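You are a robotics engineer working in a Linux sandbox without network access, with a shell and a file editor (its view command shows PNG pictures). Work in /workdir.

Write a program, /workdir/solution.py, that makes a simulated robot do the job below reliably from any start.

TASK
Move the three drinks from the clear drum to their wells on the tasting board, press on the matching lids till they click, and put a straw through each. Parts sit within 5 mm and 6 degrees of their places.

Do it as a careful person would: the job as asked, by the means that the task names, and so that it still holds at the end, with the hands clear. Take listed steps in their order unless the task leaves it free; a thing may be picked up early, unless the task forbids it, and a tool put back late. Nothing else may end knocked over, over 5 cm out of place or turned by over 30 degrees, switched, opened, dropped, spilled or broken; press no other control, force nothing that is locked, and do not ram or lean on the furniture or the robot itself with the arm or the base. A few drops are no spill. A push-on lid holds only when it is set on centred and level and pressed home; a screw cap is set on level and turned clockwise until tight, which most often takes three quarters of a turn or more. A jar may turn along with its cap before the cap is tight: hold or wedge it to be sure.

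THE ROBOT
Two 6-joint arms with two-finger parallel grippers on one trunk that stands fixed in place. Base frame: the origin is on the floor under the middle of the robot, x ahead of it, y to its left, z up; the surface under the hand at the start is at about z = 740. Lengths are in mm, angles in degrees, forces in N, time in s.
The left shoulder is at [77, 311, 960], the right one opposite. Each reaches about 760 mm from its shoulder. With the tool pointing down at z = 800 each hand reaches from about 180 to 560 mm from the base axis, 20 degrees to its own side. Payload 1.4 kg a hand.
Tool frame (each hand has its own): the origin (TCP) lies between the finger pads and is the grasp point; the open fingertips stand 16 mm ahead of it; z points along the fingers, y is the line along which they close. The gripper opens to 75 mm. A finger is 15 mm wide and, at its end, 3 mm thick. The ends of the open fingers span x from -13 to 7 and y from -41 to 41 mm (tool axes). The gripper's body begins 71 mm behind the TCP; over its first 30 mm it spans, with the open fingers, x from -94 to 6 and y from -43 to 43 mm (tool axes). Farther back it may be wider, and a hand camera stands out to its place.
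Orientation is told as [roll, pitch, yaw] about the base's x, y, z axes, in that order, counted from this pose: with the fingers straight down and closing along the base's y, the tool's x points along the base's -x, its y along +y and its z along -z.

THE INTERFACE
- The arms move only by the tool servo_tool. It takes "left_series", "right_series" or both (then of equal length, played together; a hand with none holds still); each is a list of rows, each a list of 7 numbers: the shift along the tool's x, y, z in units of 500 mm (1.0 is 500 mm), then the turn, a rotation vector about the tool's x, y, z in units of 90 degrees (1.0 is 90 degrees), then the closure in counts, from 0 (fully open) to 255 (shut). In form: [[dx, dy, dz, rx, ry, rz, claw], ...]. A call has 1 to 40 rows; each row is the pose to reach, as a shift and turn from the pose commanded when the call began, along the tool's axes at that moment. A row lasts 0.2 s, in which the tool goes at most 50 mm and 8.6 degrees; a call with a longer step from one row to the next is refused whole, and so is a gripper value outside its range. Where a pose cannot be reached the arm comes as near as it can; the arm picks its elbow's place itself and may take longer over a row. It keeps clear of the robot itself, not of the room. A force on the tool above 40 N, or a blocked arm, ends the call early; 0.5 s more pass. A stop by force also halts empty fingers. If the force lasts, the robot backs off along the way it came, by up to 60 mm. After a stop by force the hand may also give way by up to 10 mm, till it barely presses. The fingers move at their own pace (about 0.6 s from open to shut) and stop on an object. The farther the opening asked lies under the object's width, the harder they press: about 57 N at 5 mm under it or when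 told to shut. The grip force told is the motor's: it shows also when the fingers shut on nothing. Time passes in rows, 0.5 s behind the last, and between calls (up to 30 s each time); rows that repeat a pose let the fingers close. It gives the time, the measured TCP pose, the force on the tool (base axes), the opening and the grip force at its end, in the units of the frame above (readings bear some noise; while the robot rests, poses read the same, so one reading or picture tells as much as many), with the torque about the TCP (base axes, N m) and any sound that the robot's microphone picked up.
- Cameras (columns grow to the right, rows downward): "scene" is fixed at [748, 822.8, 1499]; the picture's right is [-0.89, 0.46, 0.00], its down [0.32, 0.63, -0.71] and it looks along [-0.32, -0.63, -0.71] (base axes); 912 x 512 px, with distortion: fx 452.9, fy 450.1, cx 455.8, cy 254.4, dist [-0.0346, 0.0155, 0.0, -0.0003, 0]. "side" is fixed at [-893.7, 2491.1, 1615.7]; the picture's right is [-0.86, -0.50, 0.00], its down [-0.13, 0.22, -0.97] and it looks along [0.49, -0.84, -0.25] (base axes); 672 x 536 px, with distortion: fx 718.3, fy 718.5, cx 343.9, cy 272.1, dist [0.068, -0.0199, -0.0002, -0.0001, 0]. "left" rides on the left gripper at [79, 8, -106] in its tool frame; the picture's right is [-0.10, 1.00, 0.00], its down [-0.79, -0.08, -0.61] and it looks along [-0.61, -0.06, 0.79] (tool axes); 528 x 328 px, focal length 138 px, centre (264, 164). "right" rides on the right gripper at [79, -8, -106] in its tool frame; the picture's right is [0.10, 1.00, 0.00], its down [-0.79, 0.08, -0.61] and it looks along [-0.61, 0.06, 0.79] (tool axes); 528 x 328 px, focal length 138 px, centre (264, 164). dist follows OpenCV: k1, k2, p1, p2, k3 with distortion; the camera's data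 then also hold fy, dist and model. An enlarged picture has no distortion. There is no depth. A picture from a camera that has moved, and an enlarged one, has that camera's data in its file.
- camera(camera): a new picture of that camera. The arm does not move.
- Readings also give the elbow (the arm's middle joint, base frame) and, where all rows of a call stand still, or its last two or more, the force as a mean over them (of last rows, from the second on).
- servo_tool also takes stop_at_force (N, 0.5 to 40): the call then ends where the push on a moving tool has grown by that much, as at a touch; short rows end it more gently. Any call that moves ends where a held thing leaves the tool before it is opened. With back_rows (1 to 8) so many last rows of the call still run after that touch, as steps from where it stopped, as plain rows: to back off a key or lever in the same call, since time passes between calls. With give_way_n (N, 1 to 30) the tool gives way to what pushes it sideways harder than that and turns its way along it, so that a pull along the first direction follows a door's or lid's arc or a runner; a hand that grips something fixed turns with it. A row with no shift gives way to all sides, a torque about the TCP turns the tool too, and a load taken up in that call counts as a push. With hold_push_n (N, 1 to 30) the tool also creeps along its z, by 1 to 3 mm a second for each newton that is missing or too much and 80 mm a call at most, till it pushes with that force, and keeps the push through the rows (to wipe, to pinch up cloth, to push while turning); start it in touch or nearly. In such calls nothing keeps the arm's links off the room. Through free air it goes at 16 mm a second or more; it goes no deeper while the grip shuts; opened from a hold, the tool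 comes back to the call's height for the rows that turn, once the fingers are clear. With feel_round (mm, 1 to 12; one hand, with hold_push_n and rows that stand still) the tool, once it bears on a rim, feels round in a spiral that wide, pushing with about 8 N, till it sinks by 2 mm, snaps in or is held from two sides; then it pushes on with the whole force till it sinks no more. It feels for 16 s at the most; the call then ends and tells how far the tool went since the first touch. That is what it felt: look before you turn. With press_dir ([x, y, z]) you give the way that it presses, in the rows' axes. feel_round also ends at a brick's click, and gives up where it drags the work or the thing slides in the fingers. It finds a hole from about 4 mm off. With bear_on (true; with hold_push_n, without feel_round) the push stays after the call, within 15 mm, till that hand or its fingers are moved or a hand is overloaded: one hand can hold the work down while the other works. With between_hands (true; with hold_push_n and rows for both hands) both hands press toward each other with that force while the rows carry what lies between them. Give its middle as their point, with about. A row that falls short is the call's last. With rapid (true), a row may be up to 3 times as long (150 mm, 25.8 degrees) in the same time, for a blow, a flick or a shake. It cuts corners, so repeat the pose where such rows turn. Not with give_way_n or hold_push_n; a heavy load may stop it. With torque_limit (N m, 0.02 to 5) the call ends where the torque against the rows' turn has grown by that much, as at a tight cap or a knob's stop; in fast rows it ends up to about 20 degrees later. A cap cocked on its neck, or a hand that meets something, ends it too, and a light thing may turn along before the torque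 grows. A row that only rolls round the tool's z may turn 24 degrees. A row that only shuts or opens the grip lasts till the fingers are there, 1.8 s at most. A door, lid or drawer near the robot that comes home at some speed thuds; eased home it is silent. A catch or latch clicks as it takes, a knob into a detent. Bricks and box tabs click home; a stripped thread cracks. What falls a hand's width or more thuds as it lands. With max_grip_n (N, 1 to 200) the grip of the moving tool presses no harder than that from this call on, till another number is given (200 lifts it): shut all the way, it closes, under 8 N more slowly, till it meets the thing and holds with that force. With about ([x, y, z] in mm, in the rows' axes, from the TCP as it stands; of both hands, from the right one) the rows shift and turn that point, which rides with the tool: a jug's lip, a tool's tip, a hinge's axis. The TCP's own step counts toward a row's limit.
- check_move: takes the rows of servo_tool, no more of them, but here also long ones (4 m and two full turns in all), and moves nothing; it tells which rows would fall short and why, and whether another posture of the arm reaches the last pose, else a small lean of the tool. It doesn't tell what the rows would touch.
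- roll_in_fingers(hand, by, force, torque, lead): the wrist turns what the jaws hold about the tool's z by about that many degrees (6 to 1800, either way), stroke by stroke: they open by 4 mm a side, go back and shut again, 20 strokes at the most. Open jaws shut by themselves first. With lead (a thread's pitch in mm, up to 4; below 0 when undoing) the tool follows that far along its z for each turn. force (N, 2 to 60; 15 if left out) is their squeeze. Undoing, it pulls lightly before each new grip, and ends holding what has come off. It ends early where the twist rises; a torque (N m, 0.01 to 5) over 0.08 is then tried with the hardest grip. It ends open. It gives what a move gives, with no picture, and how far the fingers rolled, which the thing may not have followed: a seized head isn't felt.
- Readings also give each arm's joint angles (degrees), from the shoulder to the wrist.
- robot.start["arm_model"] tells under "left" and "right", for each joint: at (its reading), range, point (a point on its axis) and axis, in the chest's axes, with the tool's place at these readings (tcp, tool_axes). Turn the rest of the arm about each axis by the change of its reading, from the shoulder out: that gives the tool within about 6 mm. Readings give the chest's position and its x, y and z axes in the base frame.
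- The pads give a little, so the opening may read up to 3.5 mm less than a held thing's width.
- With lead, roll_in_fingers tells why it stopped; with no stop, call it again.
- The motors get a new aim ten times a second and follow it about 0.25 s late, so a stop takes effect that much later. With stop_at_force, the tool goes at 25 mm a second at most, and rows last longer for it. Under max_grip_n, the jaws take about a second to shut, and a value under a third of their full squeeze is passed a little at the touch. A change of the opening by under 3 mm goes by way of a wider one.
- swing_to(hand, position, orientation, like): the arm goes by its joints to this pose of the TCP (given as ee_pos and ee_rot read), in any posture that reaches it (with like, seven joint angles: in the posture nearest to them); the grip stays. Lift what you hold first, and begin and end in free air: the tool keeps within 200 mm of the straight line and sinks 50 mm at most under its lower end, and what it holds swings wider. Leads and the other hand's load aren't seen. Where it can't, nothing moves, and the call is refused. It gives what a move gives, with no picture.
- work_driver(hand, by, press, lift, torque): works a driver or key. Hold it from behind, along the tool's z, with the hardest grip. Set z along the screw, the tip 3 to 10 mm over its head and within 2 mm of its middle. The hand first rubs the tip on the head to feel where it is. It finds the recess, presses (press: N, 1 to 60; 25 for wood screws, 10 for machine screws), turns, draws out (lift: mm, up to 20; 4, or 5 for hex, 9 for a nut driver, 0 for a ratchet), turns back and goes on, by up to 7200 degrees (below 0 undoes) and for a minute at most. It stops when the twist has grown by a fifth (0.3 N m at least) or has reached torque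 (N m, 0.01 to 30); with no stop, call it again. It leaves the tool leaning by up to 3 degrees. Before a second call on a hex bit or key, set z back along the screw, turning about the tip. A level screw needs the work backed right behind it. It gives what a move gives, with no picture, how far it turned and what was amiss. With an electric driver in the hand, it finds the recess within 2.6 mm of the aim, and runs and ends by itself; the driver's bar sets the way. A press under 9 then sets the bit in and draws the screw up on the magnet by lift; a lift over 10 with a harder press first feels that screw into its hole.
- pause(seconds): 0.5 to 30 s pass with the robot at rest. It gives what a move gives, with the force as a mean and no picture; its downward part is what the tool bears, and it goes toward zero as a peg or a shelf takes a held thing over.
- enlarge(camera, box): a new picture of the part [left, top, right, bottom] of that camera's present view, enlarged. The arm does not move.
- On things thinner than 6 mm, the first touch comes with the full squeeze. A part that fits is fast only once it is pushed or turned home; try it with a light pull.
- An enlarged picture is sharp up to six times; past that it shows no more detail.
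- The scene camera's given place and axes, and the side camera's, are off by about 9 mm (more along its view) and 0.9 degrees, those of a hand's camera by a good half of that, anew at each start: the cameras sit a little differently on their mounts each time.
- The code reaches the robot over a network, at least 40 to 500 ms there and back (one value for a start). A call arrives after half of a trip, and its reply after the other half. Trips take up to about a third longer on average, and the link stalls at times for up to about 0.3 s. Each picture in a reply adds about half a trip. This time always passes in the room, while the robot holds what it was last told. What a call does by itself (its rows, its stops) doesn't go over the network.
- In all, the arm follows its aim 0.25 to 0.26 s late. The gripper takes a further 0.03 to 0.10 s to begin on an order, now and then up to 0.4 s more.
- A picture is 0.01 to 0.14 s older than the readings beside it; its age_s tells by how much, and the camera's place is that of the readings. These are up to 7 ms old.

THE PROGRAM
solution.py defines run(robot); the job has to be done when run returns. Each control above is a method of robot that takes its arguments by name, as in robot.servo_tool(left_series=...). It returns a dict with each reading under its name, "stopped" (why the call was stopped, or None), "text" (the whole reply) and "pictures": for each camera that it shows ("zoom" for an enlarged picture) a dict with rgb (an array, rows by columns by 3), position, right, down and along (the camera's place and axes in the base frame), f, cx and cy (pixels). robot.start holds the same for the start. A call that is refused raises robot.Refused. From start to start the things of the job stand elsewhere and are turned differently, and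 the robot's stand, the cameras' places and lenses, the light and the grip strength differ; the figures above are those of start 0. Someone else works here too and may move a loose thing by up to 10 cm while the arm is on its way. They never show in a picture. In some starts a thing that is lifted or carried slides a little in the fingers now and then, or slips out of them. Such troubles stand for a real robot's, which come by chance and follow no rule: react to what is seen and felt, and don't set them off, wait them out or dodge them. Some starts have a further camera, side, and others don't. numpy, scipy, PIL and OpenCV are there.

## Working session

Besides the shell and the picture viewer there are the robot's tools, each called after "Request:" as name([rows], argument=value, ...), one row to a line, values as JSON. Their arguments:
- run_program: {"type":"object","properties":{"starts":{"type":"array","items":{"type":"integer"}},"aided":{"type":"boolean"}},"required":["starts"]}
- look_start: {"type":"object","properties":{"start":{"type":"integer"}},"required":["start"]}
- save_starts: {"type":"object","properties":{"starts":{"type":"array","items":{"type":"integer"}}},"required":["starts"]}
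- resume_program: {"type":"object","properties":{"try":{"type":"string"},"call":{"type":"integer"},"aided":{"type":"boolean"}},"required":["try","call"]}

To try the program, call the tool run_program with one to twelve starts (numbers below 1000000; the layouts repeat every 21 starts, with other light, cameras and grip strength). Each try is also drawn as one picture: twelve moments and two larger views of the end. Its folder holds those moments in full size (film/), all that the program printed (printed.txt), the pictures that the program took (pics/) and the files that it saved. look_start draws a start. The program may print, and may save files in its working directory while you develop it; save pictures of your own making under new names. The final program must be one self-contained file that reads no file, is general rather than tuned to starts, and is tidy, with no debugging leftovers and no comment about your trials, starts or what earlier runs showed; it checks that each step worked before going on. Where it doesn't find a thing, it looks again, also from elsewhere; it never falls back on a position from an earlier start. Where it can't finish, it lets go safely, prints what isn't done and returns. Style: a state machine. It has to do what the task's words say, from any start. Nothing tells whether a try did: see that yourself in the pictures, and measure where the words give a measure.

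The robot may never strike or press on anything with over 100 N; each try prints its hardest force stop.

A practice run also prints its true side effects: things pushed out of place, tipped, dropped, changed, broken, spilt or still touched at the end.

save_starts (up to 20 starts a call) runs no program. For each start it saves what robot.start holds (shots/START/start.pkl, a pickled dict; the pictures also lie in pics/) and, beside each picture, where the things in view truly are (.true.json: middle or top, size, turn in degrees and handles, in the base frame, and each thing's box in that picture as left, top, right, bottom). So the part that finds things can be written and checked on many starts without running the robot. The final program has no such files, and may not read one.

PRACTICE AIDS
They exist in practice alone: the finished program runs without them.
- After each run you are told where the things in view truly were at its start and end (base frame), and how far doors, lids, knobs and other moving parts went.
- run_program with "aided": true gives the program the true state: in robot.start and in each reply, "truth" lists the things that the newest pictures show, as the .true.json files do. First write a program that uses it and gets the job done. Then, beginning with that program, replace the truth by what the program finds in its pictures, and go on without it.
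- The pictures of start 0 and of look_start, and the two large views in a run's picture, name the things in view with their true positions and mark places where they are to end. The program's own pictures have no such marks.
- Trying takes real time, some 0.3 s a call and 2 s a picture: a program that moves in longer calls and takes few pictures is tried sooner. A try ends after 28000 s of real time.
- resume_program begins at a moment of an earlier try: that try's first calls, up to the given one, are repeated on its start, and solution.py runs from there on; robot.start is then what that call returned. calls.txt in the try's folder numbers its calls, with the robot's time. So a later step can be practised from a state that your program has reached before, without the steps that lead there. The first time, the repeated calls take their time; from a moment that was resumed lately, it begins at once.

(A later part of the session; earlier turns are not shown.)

View /workdir/pics/m0.png

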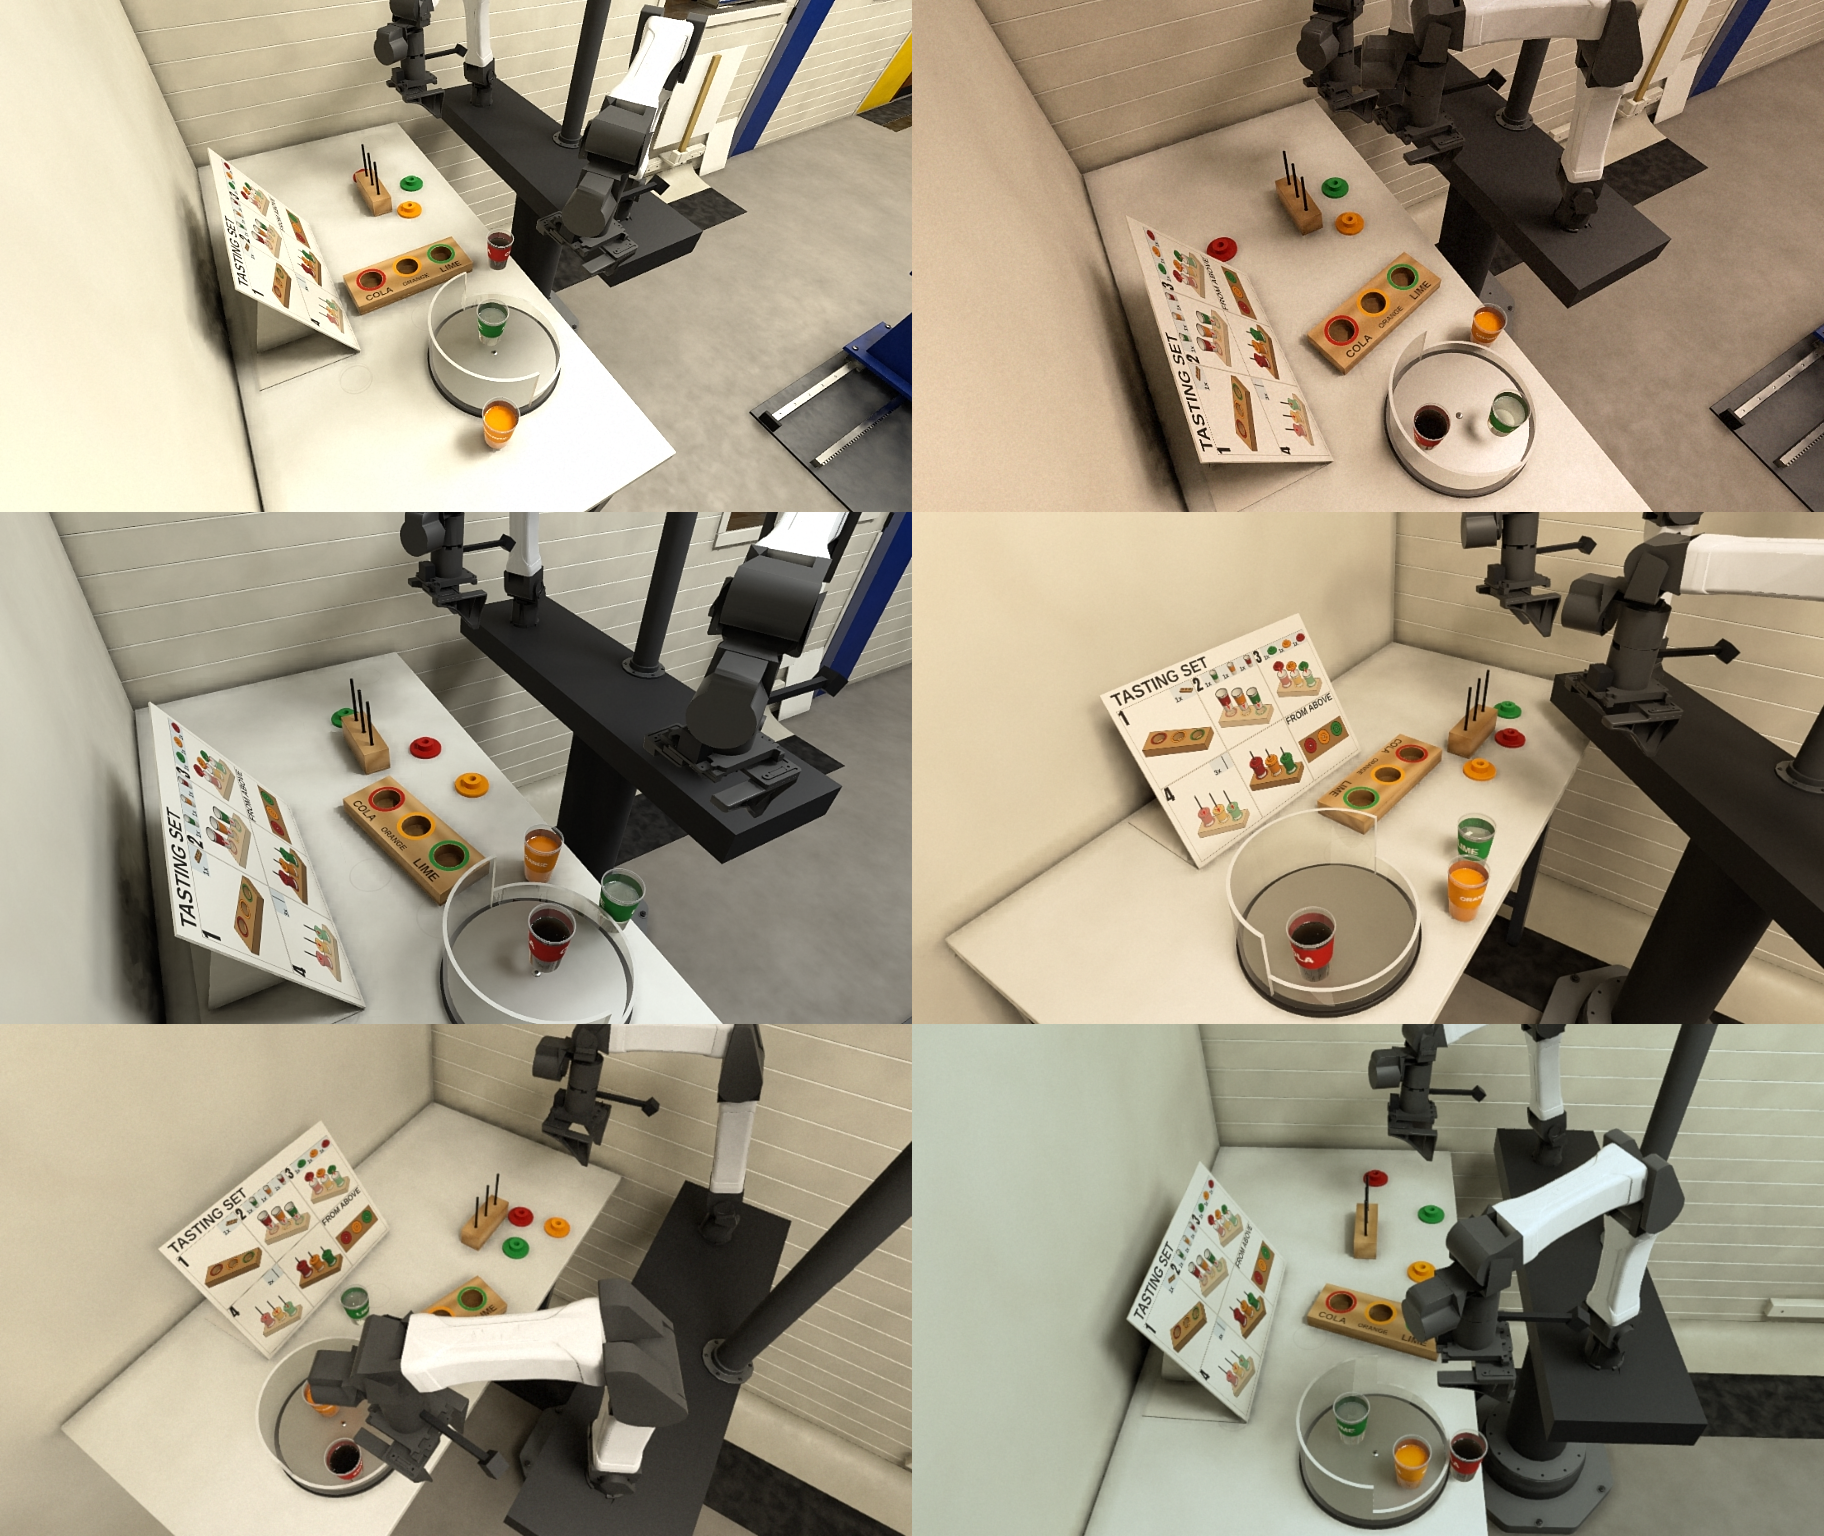

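View /workdir/pics/m1.png

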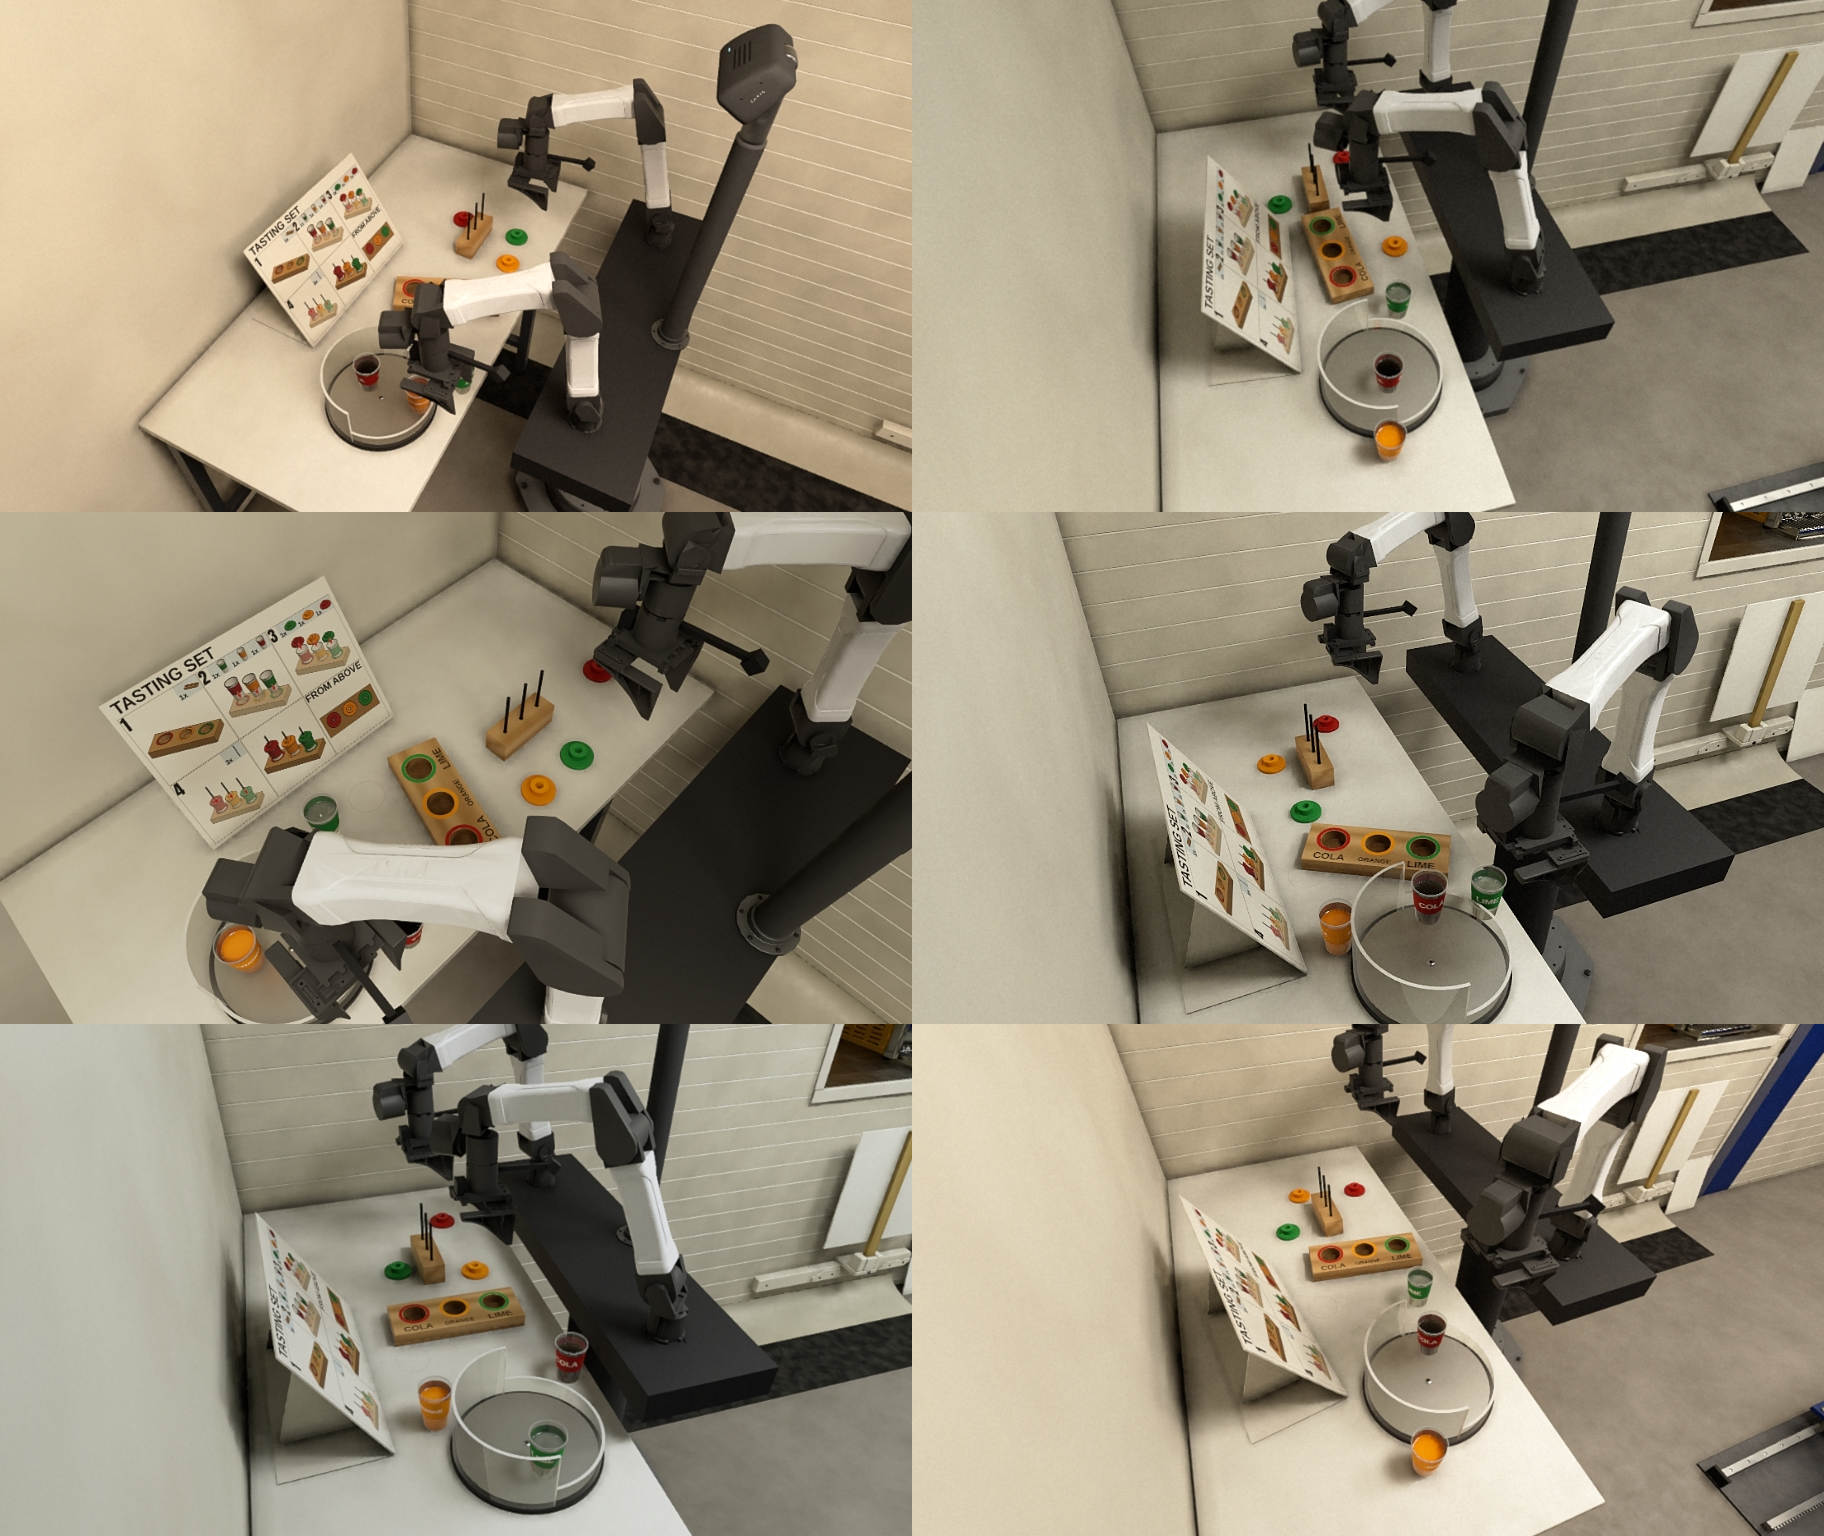

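View /workdir/pics/m2.png

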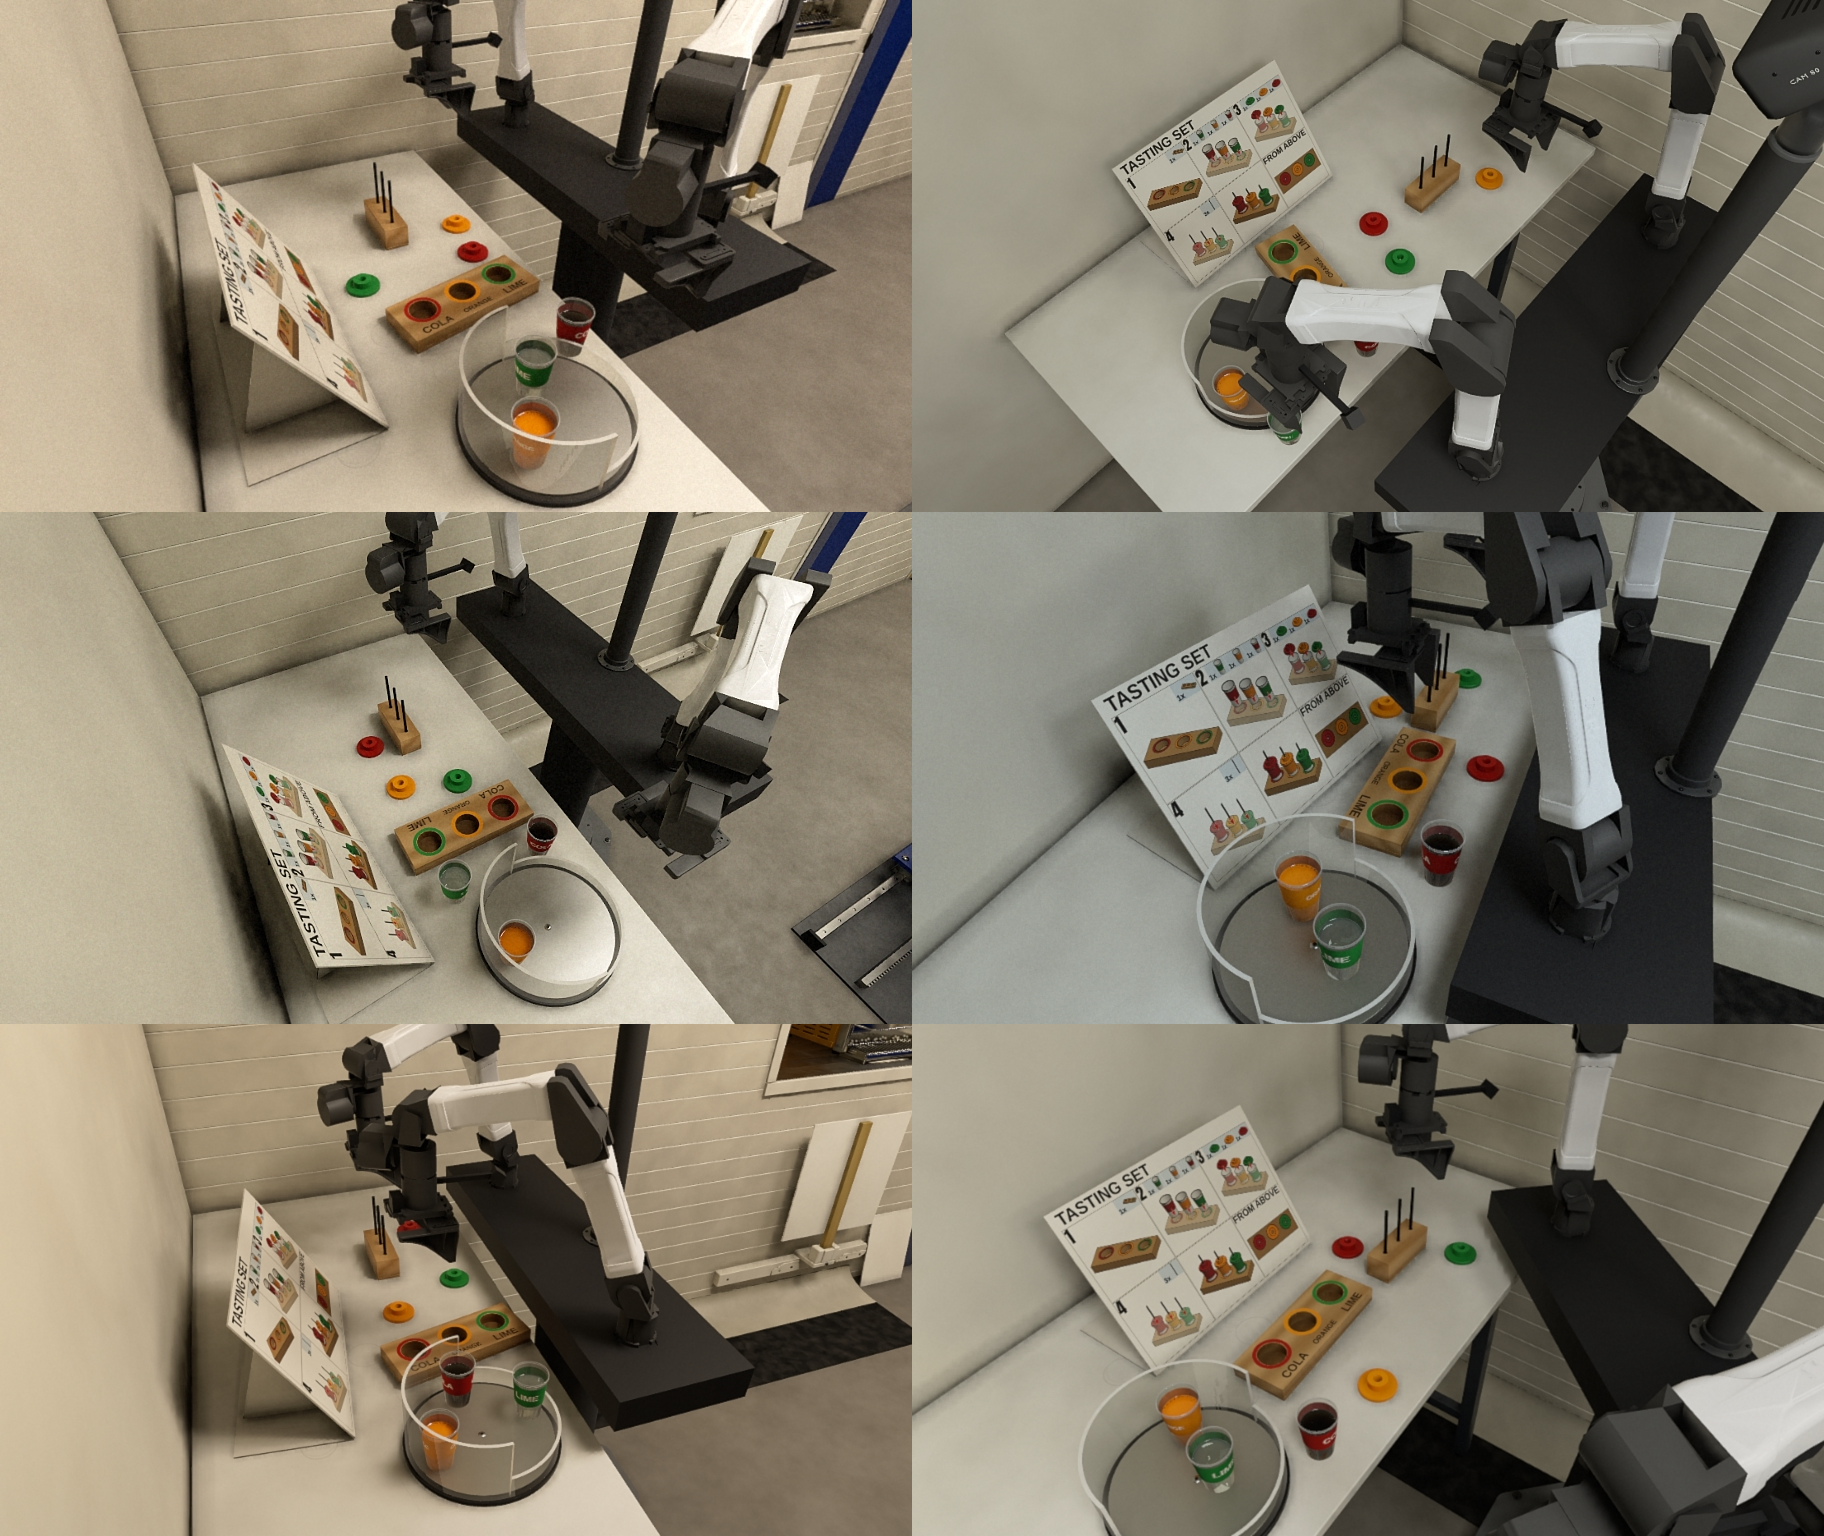

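View /workdir/pics/m3.png

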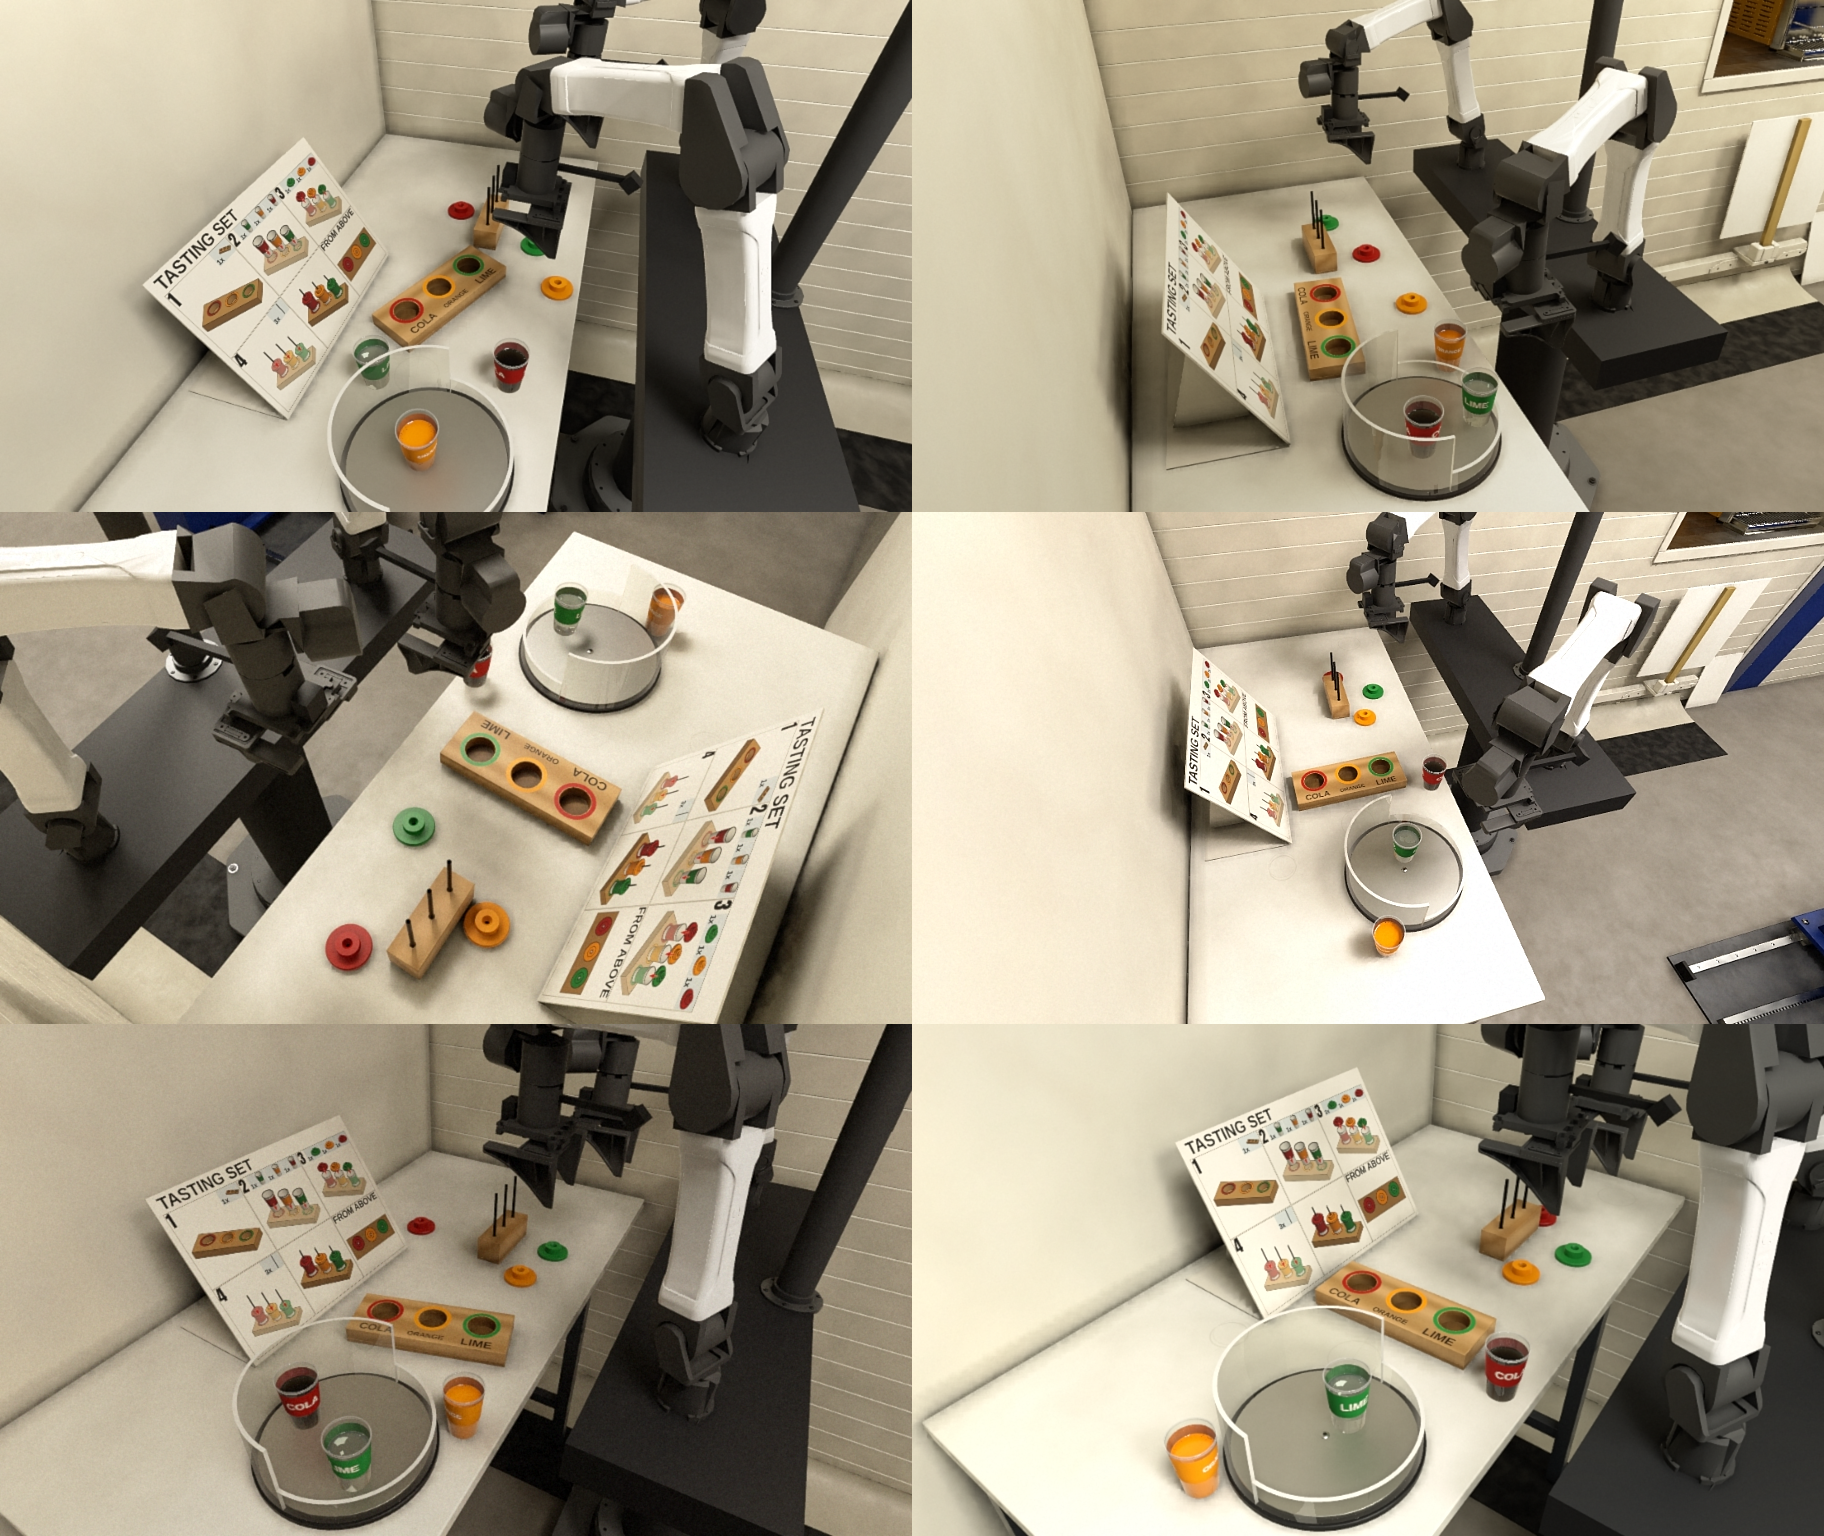

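```bash
cd /workdir; cat > solution.py <<'EOF'
import numpy as np, pickle, time, os
def run(robot):
    print(os.getcwd(), [a for a in dir(robot) if not a.startswith('_')])
    print(robot.start.get('truth'))
    for cam,box in [('scene',[310,330,530,480]),('scene',[430,190,630,340]),('scene',[500,40,700,210]),('scene',[190,110,400,280]),
                    ('left',[164,120,364,280]),('left',[0,0,528,328]),('right',[220,130,308,185]),('side',[230,180,430,380])]:
        r=robot.enlarge(camera=cam,box=box)
        print(r['text'], {k:(v if k!='rgb' else v.shape) for k,v in r['pictures']['zoom'].items()}, list(r))
    r=robot.servo_tool(left_series=[[0,0,-0.02,0,0,0,255]]*4)
    print(r['text'], list(r), list(r['pictures']))
    r=robot.enlarge(camera='left',box=[164,120,364,280])
    r=robot.check_move(left_series=[[-0.9,0,0,0,0,0,255]])
    print(r)
    r=robot.pause(seconds=0.5)
    print(r)
    r=robot.camera(camera='left')
    print(r['text'], list(r))
EOF
```

```text
(no output)
```

Request:
run_program(starts=[20], aided=true)

```text
start 20: the program ran to its end; ended at 4 s after 13 calls; force stops 0; side effects: none; picture: runs/003_start20/film.png
truly, at the start (base frame, mm): tasting board middle [476.0, 152.0, 755.0], turned 178.0 degrees; cola taster cup middle [297.0, 285.0, 783.0], turned -14.0 degrees; black steel straw middle [480.0, -85.0, 816.0], turned -90.0 degrees; orange taster cup middle [521.0, 569.0, 784.0], turned 140.0 degrees; black steel straw middle [480.0, -130.0, 816.0], turned -90.0 degrees; lime taster cup middle [380.0, 466.0, 797.0], turned 101.0 degrees; black steel straw middle [480.0, -175.0, 816.0], turned -90.0 degrees; red taster lid middle [398.0, -215.0, 750.0], turned -114.0 degrees; orange taster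 lid middle [542.0, -87.0, 750.0], turned 170.0 degrees; green taster lid middle [370.0, -13.0, 750.0], turned 17.0 degrees
truly, at the end (base frame, mm): tasting board middle [476.0, 152.0, 755.0], turned 178.0 degrees; cola taster cup middle [297.0, 285.0, 783.0], turned -14.0 degrees; black steel straw middle [480.0, -85.0, 816.0], turned -90.0 degrees; orange taster cup middle [521.0, 569.0, 784.0], turned 140.0 degrees; black steel straw middle [480.0, -130.0, 816.0], turned -90.0 degrees; lime taster cup middle [380.0, 466.0, 797.0], turned 101.0 degrees; black steel straw middle [480.0, -175.0, 816.0], turned -90.0 degrees; red taster lid middle [398.0, -215.0, 750.0], turned -114.0 degrees; orange taster lid middle [542.0, -87.0, 750.0], turned 170.0 degrees; green taster lid middle [370.0, -13.0, 750.0], turned 17.0 degrees
.6, 38.4]\nright_elbow: [100.1, -267.2, 1222.0]\nchest position: [-0.1, -0.1, 959.8]\nchest axes: [[1.0, 0.0, 0.0], [0.0, 1.0, 0.0], [0.0, 0.0, 1.0]]', 't': 3.5, 'left_ee_pos': [303.7, 139.0, 968.8], 'left_ee_rot': [-1.3, 0.0, -0.6], 'left_wrist_force': [-2.6, 1.4, -3.5], 'left_mean force': [-2.93, 1.52, -2.99], 'left_moment': [-0.02, -0.06, 0.01], 'left_grip_width': 0.0, 'left_finger_force': 38.5, 'left_joint angles': [28.8, 12.1, 0.0, 93.8, 73.5, 88.9, 28.2], 'left_elbow': [125.8, 263.9, 1218.1], 'right_ee_pos': [248.3, -105.6, 1024.3], 'right_ee_rot': [1.5, 0.4, 0.9], 'right_wrist_force': [0.9, 1.2, 0.7], 'right_mean force': [0.11, 0.29, 0.33], 'right_moment': [-0.01, 0.02, -0.01], 'right_grip_width': 75.0, 'right_finger_force': 0.0, 'right_joint angles': [39.3, 7.0, 0.0, 87.2, 85.2, 88.6, 38.4], 'right_elbow': [100.1, -267.2, 1222.0], 'chest position': [-0.1, -0.1, 959.8], 'chest axes': [[1.0, 0.0, 0.0], [0.0, 1.0, 0.0], [0.0, 0.0, 1.0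]], 'truth': [{'name': 'tasting board', 'centre': [476.0, 152.0, 755.0], 'size': [270.0, 100.0, 30.0], 'yaw': 178.0, 'tilt': 0, 'foot_top_z': [740.0, 770.0]}, {'name': 'cola taster cup', 'centre': [297.0, 285.0, 783.0], 'size': [58.0, 60.0, 86.0], 'yaw': -14.0, 'tilt': 0, 'foot_top_z': [740.0, 826.0]}, {'name': 'black steel straw', 'centre': [480.0, -85.0, 816.0], 'size': [7.0, 7.0, 140.0], 'yaw': -90.0, 'tilt': 0, 'foot_top_z': [746.0, 886.0]}, {'name': 'orange taster cup', 'centre': [521.0, 569.0, 784.0], 'size': [58.0, 60.0, 86.0], 'yaw': 140.0, 'tilt': 2, 'foot_top_z': [739.0, 828.0]}, {'name': 'black steel straw', 'centre': [480.0, -130.0, 816.0], 'size': [7.0, 7.0, 140.0], 'yaw': -90.0, 'tilt': 0, 'foot_top_z': [746.0, 886.0]}, {'name': 'lime taster cup', 'centre': [380.0, 466.0, 797.0], 'size': [58.0, 60.0, 86.0], 'yaw': 101.0, 'tilt': 0, 'foot_top_z': [754.0, 840.0]}, {'name': 'black steel straw', 'centre': [480.0, -175.0, 816.0], 'size': [7.0, 7.0, 140.0], 'yaw': -90.0, 'tilt': 0, 'foot_top_z': [746.0, 886.0]}, {'name': 'red taster lid', 'centre': [398.0, -215.0, 750.0], 'size': [65.0, 65.0, 20.0], 'yaw': -114.0, 'tilt': 0, 'foot_top_z': [740.0, 760.0]}, {'name': 'orange taster lid', 'centre': [542.0, -87.0, 750.0], 'size': [65.0, 65.0, 20.0], 'yaw': 170.0, 'tilt': 0, 'foot_top_z': [740.0, 760.0]}, {'name': 'green taster lid', 'centre': [370.0, -13.0, 750.0], 'size': [65.0, 65.0, 20.0], 'yaw': 17.0, 'tilt': 0, 'foot_top_z': [740.0, 760.0]}], 'pictures': {}}
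taken ['stopped', 'text', 'taken', 'truth', 'pictures']
```

```bash
cd /workdir; ls runs/003_start20 runs/003_start20/*/; cat runs/003_start20/calls.txt; cut -c1-700 runs/003_start20/printed.txt | head -48
```

```text
runs/003_start20:
calls.txt
film
film.png
pics
printed.txt
solution.py

runs/003_start20/film/:
00_0s.png
01_0s.png
02_0s.png
03_0s.png
04_0s.png
05_0s.png
06_4s.png
07_4s.png
08_4s.png
09_4s.png
10_4s.png
11_4s.png

runs/003_start20/pics/:
000_left.json
000_left.png
000_right.json
000_right.png
000_scene.json
000_scene.png
000_side.json
000_side.png
001_zoom.json
001_zoom.png
002_zoom.json
002_zoom.png
003_zoom.json
003_zoom.png
004_zoom.json
004_zoom.png
005_zoom.json
005_zoom.png
006_zoom.json
006_zoom.png
007_zoom.json
007_zoom.png
008_zoom.json
008_zoom.png
010_zoom.json
010_zoom.png
013_left.json
013_left.png
1 0.1 s enlarge
2 0.2 s enlarge
3 0.3 s enlarge
4 0.4 s enlarge
5 0.5 s enlarge
6 0.6 s enlarge
7 0.8 s enlarge
8 0.8 s enlarge
9 2.3 s servo_tool
10 2.3 s enlarge
11 2.4 s check_move
12 3.5 s pause
13 3.6 s camera
/workdir/runs/003_start20 ['Refused', 'start']
[{'name': 'tasting board', 'centre': [476.0, 152.0, 755.0], 'size': [270.0, 100.0, 30.0], 'yaw': 178.0, 'tilt': 0, 'foot_top_z': [740.0, 770.0]}, {'name': 'cola taster cup', 'centre': [297.0, 285.0, 783.0], 'size': [58.0, 60.0, 86.0], 'yaw': -14.0, 'tilt': 0, 'foot_top_z': [740.0, 826.0]}, {'name': 'black steel straw', 'centre': [480.0, -85.0, 816.0], 'size': [7.0, 7.0, 140.0], 'yaw': -90.0, 'tilt': 0, 'foot_top_z': [746.0, 886.0]}, {'name': 'orange taster cup', 'centre': [521.0, 569.0, 784.0], 'size': [58.0, 60.0, 86.0], 'yaw': 140.0, 'tilt': 2, 'foot_top_z': [739.0, 828.0]}, {'name': 'black steel straw', 'centre': [480.0, -130.0, 816.0], 'size': [7.0, 7.0, 140.0], 'yaw': -90.0, 'tilt':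 0, 
3.38 times; it has an f, cx and cy of its own {'position': array([ 651.7, -354.6, 1634.2]), 'right': array([0.8423, 0.539 , 0.    ]), 'down': array([ 0.4594, -0.718 , -0.5229]), 'along': array([-0.2818,  0.4404, -0.8524]), 'f': 2192.1, 'cx': 577.5, 'cy': -257.2, 'age_s': 0.105, 'rgb': (514, 912, 3)} ['stopped', 'text', '3.38 times; it has an f, cx and cy of its own', 'truth', 'pictures']
3.39 times; it has an f, cx and cy of its own {'position': array([ 651.7, -354.6, 1634.2]), 'right': array([0.8423, 0.539 , 0.    ]), 'down': array([ 0.4594, -0.718 , -0.5229]), 'along': array([-0.2818,  0.4404, -0.8524]), 'f': 2202.9, 'cx': 203.1, 'cy': 220.4, 'age_s': 0.091, 'rgb': (514, 912, 3)} ['stopped', 'text', '3.39 times; it has an f, cx and cy of its own', 'truth', 'pictures']
2.97 times; it has an f, cx and cy of its own {'position': array([ 651.7, -354.6, 1634.2]), 'right': array([0.8423, 0.539 , 0.    ]), 'down': array([ 0.4594, -0.718 , -0.5229]), 'along': array([-0.2818,  0.4404, -0.8524]), 'f': 1929.4, 'cx': 24.1, 'cy': 646.5, 'age_s': 0.101, 'rgb': (514, 912, 3)} ['stopped', 'text', '2.97 times; it has an f, cx and cy of its own', 'truth', 'pictures']
2.98 times; it has an f, cx and cy of its own {'position': array([ 651.7, -354.6, 1634.2]), 'right': array([0.8423, 0.539 , 0.    ]), 'down': array([ 0.4594, -0.718 , -0.5229]), 'along': array([-0.2818,  0.4404, -0.8524]), 'f': 1935.9, 'cx': 938.2, 'cy': 436.3, 'age_s': 0.11, 'rgb': (514, 912, 3)} ['stopped', 'text', '2.98 times; it has an f, cx and cy of its own', 'truth', 'pictures']
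2.05 times; it has an f, cx and cy of its own {'position': array([ 224.5,  149.1, 1070.1]), 'right': array([ 0.1077,  0.9939, -0.0229]), 'down': array([ 0.785 , -0.0709,  0.6154]), 'along': array([ 0.61  , -0.0842, -0.7879]), 'f': 283.8, 'cx': 264.0, 'cy': 90.2, 'age_s': 0.12, 'rgb': (328, 528, 3)} ['stopped', 'text', '2.05 times; it has an f, cx and cy of its own', 'truth', 'pictures']
1.00 times; it has an f, cx and cy of its own {'position': array([ 224.5,  149.1, 1070.1]), 'right': array([ 0.1077,  0.9939, -0.0229]), 'down': array([ 0.785 , -0.0709,  0.6154]), 'along': array([ 0.61  , -0.0842, -0.7879]), 'f': 138.4, 'cx': 264.0, 'cy': 164.0, 'age_s': 0.107, 'rgb': (328, 528, 3)} ['stopped', 'text', '1.00 times; it has an f, cx and cy of its own', 'truth', 'pictures']
5.96 times; it has an f, cx and cy of its own {'position': array([ 169.9, -117.4, 1131.2]), 'right': array([-0.1145,  0.9931,  0.0264]), 'down': array([0.7901, 0.0749, 0.6083]), 'along': array([ 0.6022,  0.0905, -0.7932]), 'f': 825.5, 'cx': 264.0, 'cy': 202.8, 'age_s': 0.121, 'rgb': (328, 528, 3)} ['stopped', 'text', '5.96 times; it has an f, cx and cy of its own', 'truth', 'pictures']
2.69 times; it has an f, cx and cy of its own {'position': array([ -57.2,  918.4, 1118.9]), 'right': array([-0.7742, -0.6329,  0.    ]), 'down': array([-0.1624,  0.1987, -0.9665]), 'along': array([ 0.6117, -0.7483, -0.2566]), 'f': 1702.6, 'cx': 373.1, 'cy': 247.6, 'age_s': 0.118, 'rgb': (538, 672, 3)} ['stopped', 'text', '2.69 times; it has an f, cx and cy of its own', 'truth', 'pictures']
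t: 2.3
left_ee_pos: [303.6, 139.0, 968.6]
left_ee_rot: [-1.3, 0.0, -0.6]
left_wrist_force: [-3.2, 2.1, -3.7]
left_mean force: [-3.08, 1.23, -2.92]
left_moment: [-0.02, -0.09, 0.0]
left_grip_width: 0.0
left_finger_force: 38.6
left_joint angles: [28.8, 12.1, 0.0, 93.8, 73.5, 88.9, 28.2]
left_elbow: [125.8, 263.9, 1218.1]
right_ee_pos: [248.3, -105.6, 1024.3]
right_ee_rot: [1.5, 0.4, 0.9]
right_wrist_force: [-0.7, -1.1, -0.6]
right_mean force: [0.23, 0.2, 0.13]
right_moment: [-0.02, -0.03, 0.01]
right_grip_width: 75.0
right_finger_force: 0.2
right_joint angles: [39.3, 7.0, 0.0, 87.2, 85.2, 88.6, 38.4]
right_elbow: [100.1, -267.2, 1222.0]
left joints allow a turn about the tool's z of: [150.0, -90.0]
chest position: [-0.1, -0.1, 959.8]
chest axes: [[1.0, 0.0, 0.0], [0.0, 1.0, 0.0], [0.0, 0.0, 1.0]] ['stopped', 'text', 't', 'left_ee_pos', 'left_ee_rot', 'left_wrist_force', 'left_mean force', 'left_moment', 'left_grip_width', 'left_finger_force', 'left_joint angles', 'left_elbow', 'right_ee_pos', 'right_ee_rot', 'right_wrist_force', 'right_mean force', 'right_moment', 'right_grip_width', 'right_finger_force', 'right_joint angles', 'right_elbow', "left joints allow a turn about the tool's z of", 'chest position', 'chest axes', 'truth', 'pictures'] []
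{'stopped': None, 'text': 'left hand would fall short: row 1 (row 1: joint 4 at its end (1 is at the shoulder); short by 325.0 mm and 0.0 degrees; no clear posture reaches the last pose from here)', 'left hand would fall short': 'row 1 (row 1: joint 4 at its end (1 is at the shoulder); short by 325.0 mm and 0.0 degrees; no clear posture reaches the last pose from here)', 'truth': [{'name': 'tasting board', 'centre': [476.0, 152.0, 755.0], 'size': [270.0, 100.0, 30.0], 'yaw': 178.0, 'tilt': 0, 'foot_top_z': [740.0, 770.0]}, {'name': 'cola taster cup', 'centre': [297.0, 285.0, 783.0], 'size': [58.0, 60.0, 86.0], 'yaw': -14.0, 'tilt': 0, 'foot_top_z': [740.0, 826.0]}, {'name': 'black steel stra
{'stopped': None, 'text': 't: 3.5\nleft_ee_pos: [303.7, 139.0, 968.8]\nleft_ee_rot: [-1.3, 0.0, -0.6]\nleft_wrist_force: [-2.6, 1.4, -3.5]\nleft_mean force: [-2.93, 1.52, -2.99]\nleft_moment: [-0.02, -0.06, 0.01]\nleft_grip_width: 0.0\nleft_finger_force: 38.5\nleft_joint angles: [28.8, 12.1, 0.0, 93.8, 73.5, 88.9, 28.2]\nleft_elbow: [125.8, 263.9, 1218.1]\nright_ee_pos: [248.3, -105.6, 1024.3]\nright_ee_rot: [1.5, 0.4, 0.9]\nright_wrist_force: [0.9, 1.2, 0.7]\nright_mean force: [0.11, 0.29, 0.33]\nright_moment: [-0.01, 0.02, -0.01]\nright_grip_width: 75.0\nright_finger_force: 0.0\nright_joint angles: [39.3, 7.0, 0.0, 87.2, 85.2, 88.6, 38.4]\nright_elbow: [100.1, -267.2, 1222.0]\nchest positi
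taken ['stopped', 'text', 'taken', 'truth', 'pictures']
```

```bash
cd /workdir; cat > mont.py <<'EOF'
import sys
from PIL import Image, ImageDraw
def mont(files,out,cols=2,scale=1.0):
    ims=[Image.open(f).convert('RGB') if isinstance(f,str) else Image.fromarray(f) for f in files]
    ims=[i.resize((int(i.width*scale),int(i.height*scale)),Image.LANCZOS) for i in ims]
    w=max(i.width for i in ims);h=max(i.height for i in ims)
    rows=(len(ims)+cols-1)//cols
    W=Image.new('RGB',(w*cols,h*rows))
    for k,i in enumerate(ims):
        W.paste(i,((k%cols)*w,(k//cols)*h))
        if isinstance(files[k],str): ImageDraw.Draw(W).text(((k%cols)*w+3,(k//cols)*h+2),files[k].split('/')[-1],fill=(0,255,255))
    W.save(out)
if __name__=='__main__':
    mont(sys.argv[4:],sys.argv[1],int(sys.argv[2]),float(sys.argv[3]))
EOF
P=runs/003_start20/pics; python3 mont.py pics/a.png 2 1 $P/00[1-4]_zoom.png; python3 mont.py pics/b.png 2 1.4 $P/00[5-7]_zoom.png $P/010_zoom.png
```

```text
(no output)
```

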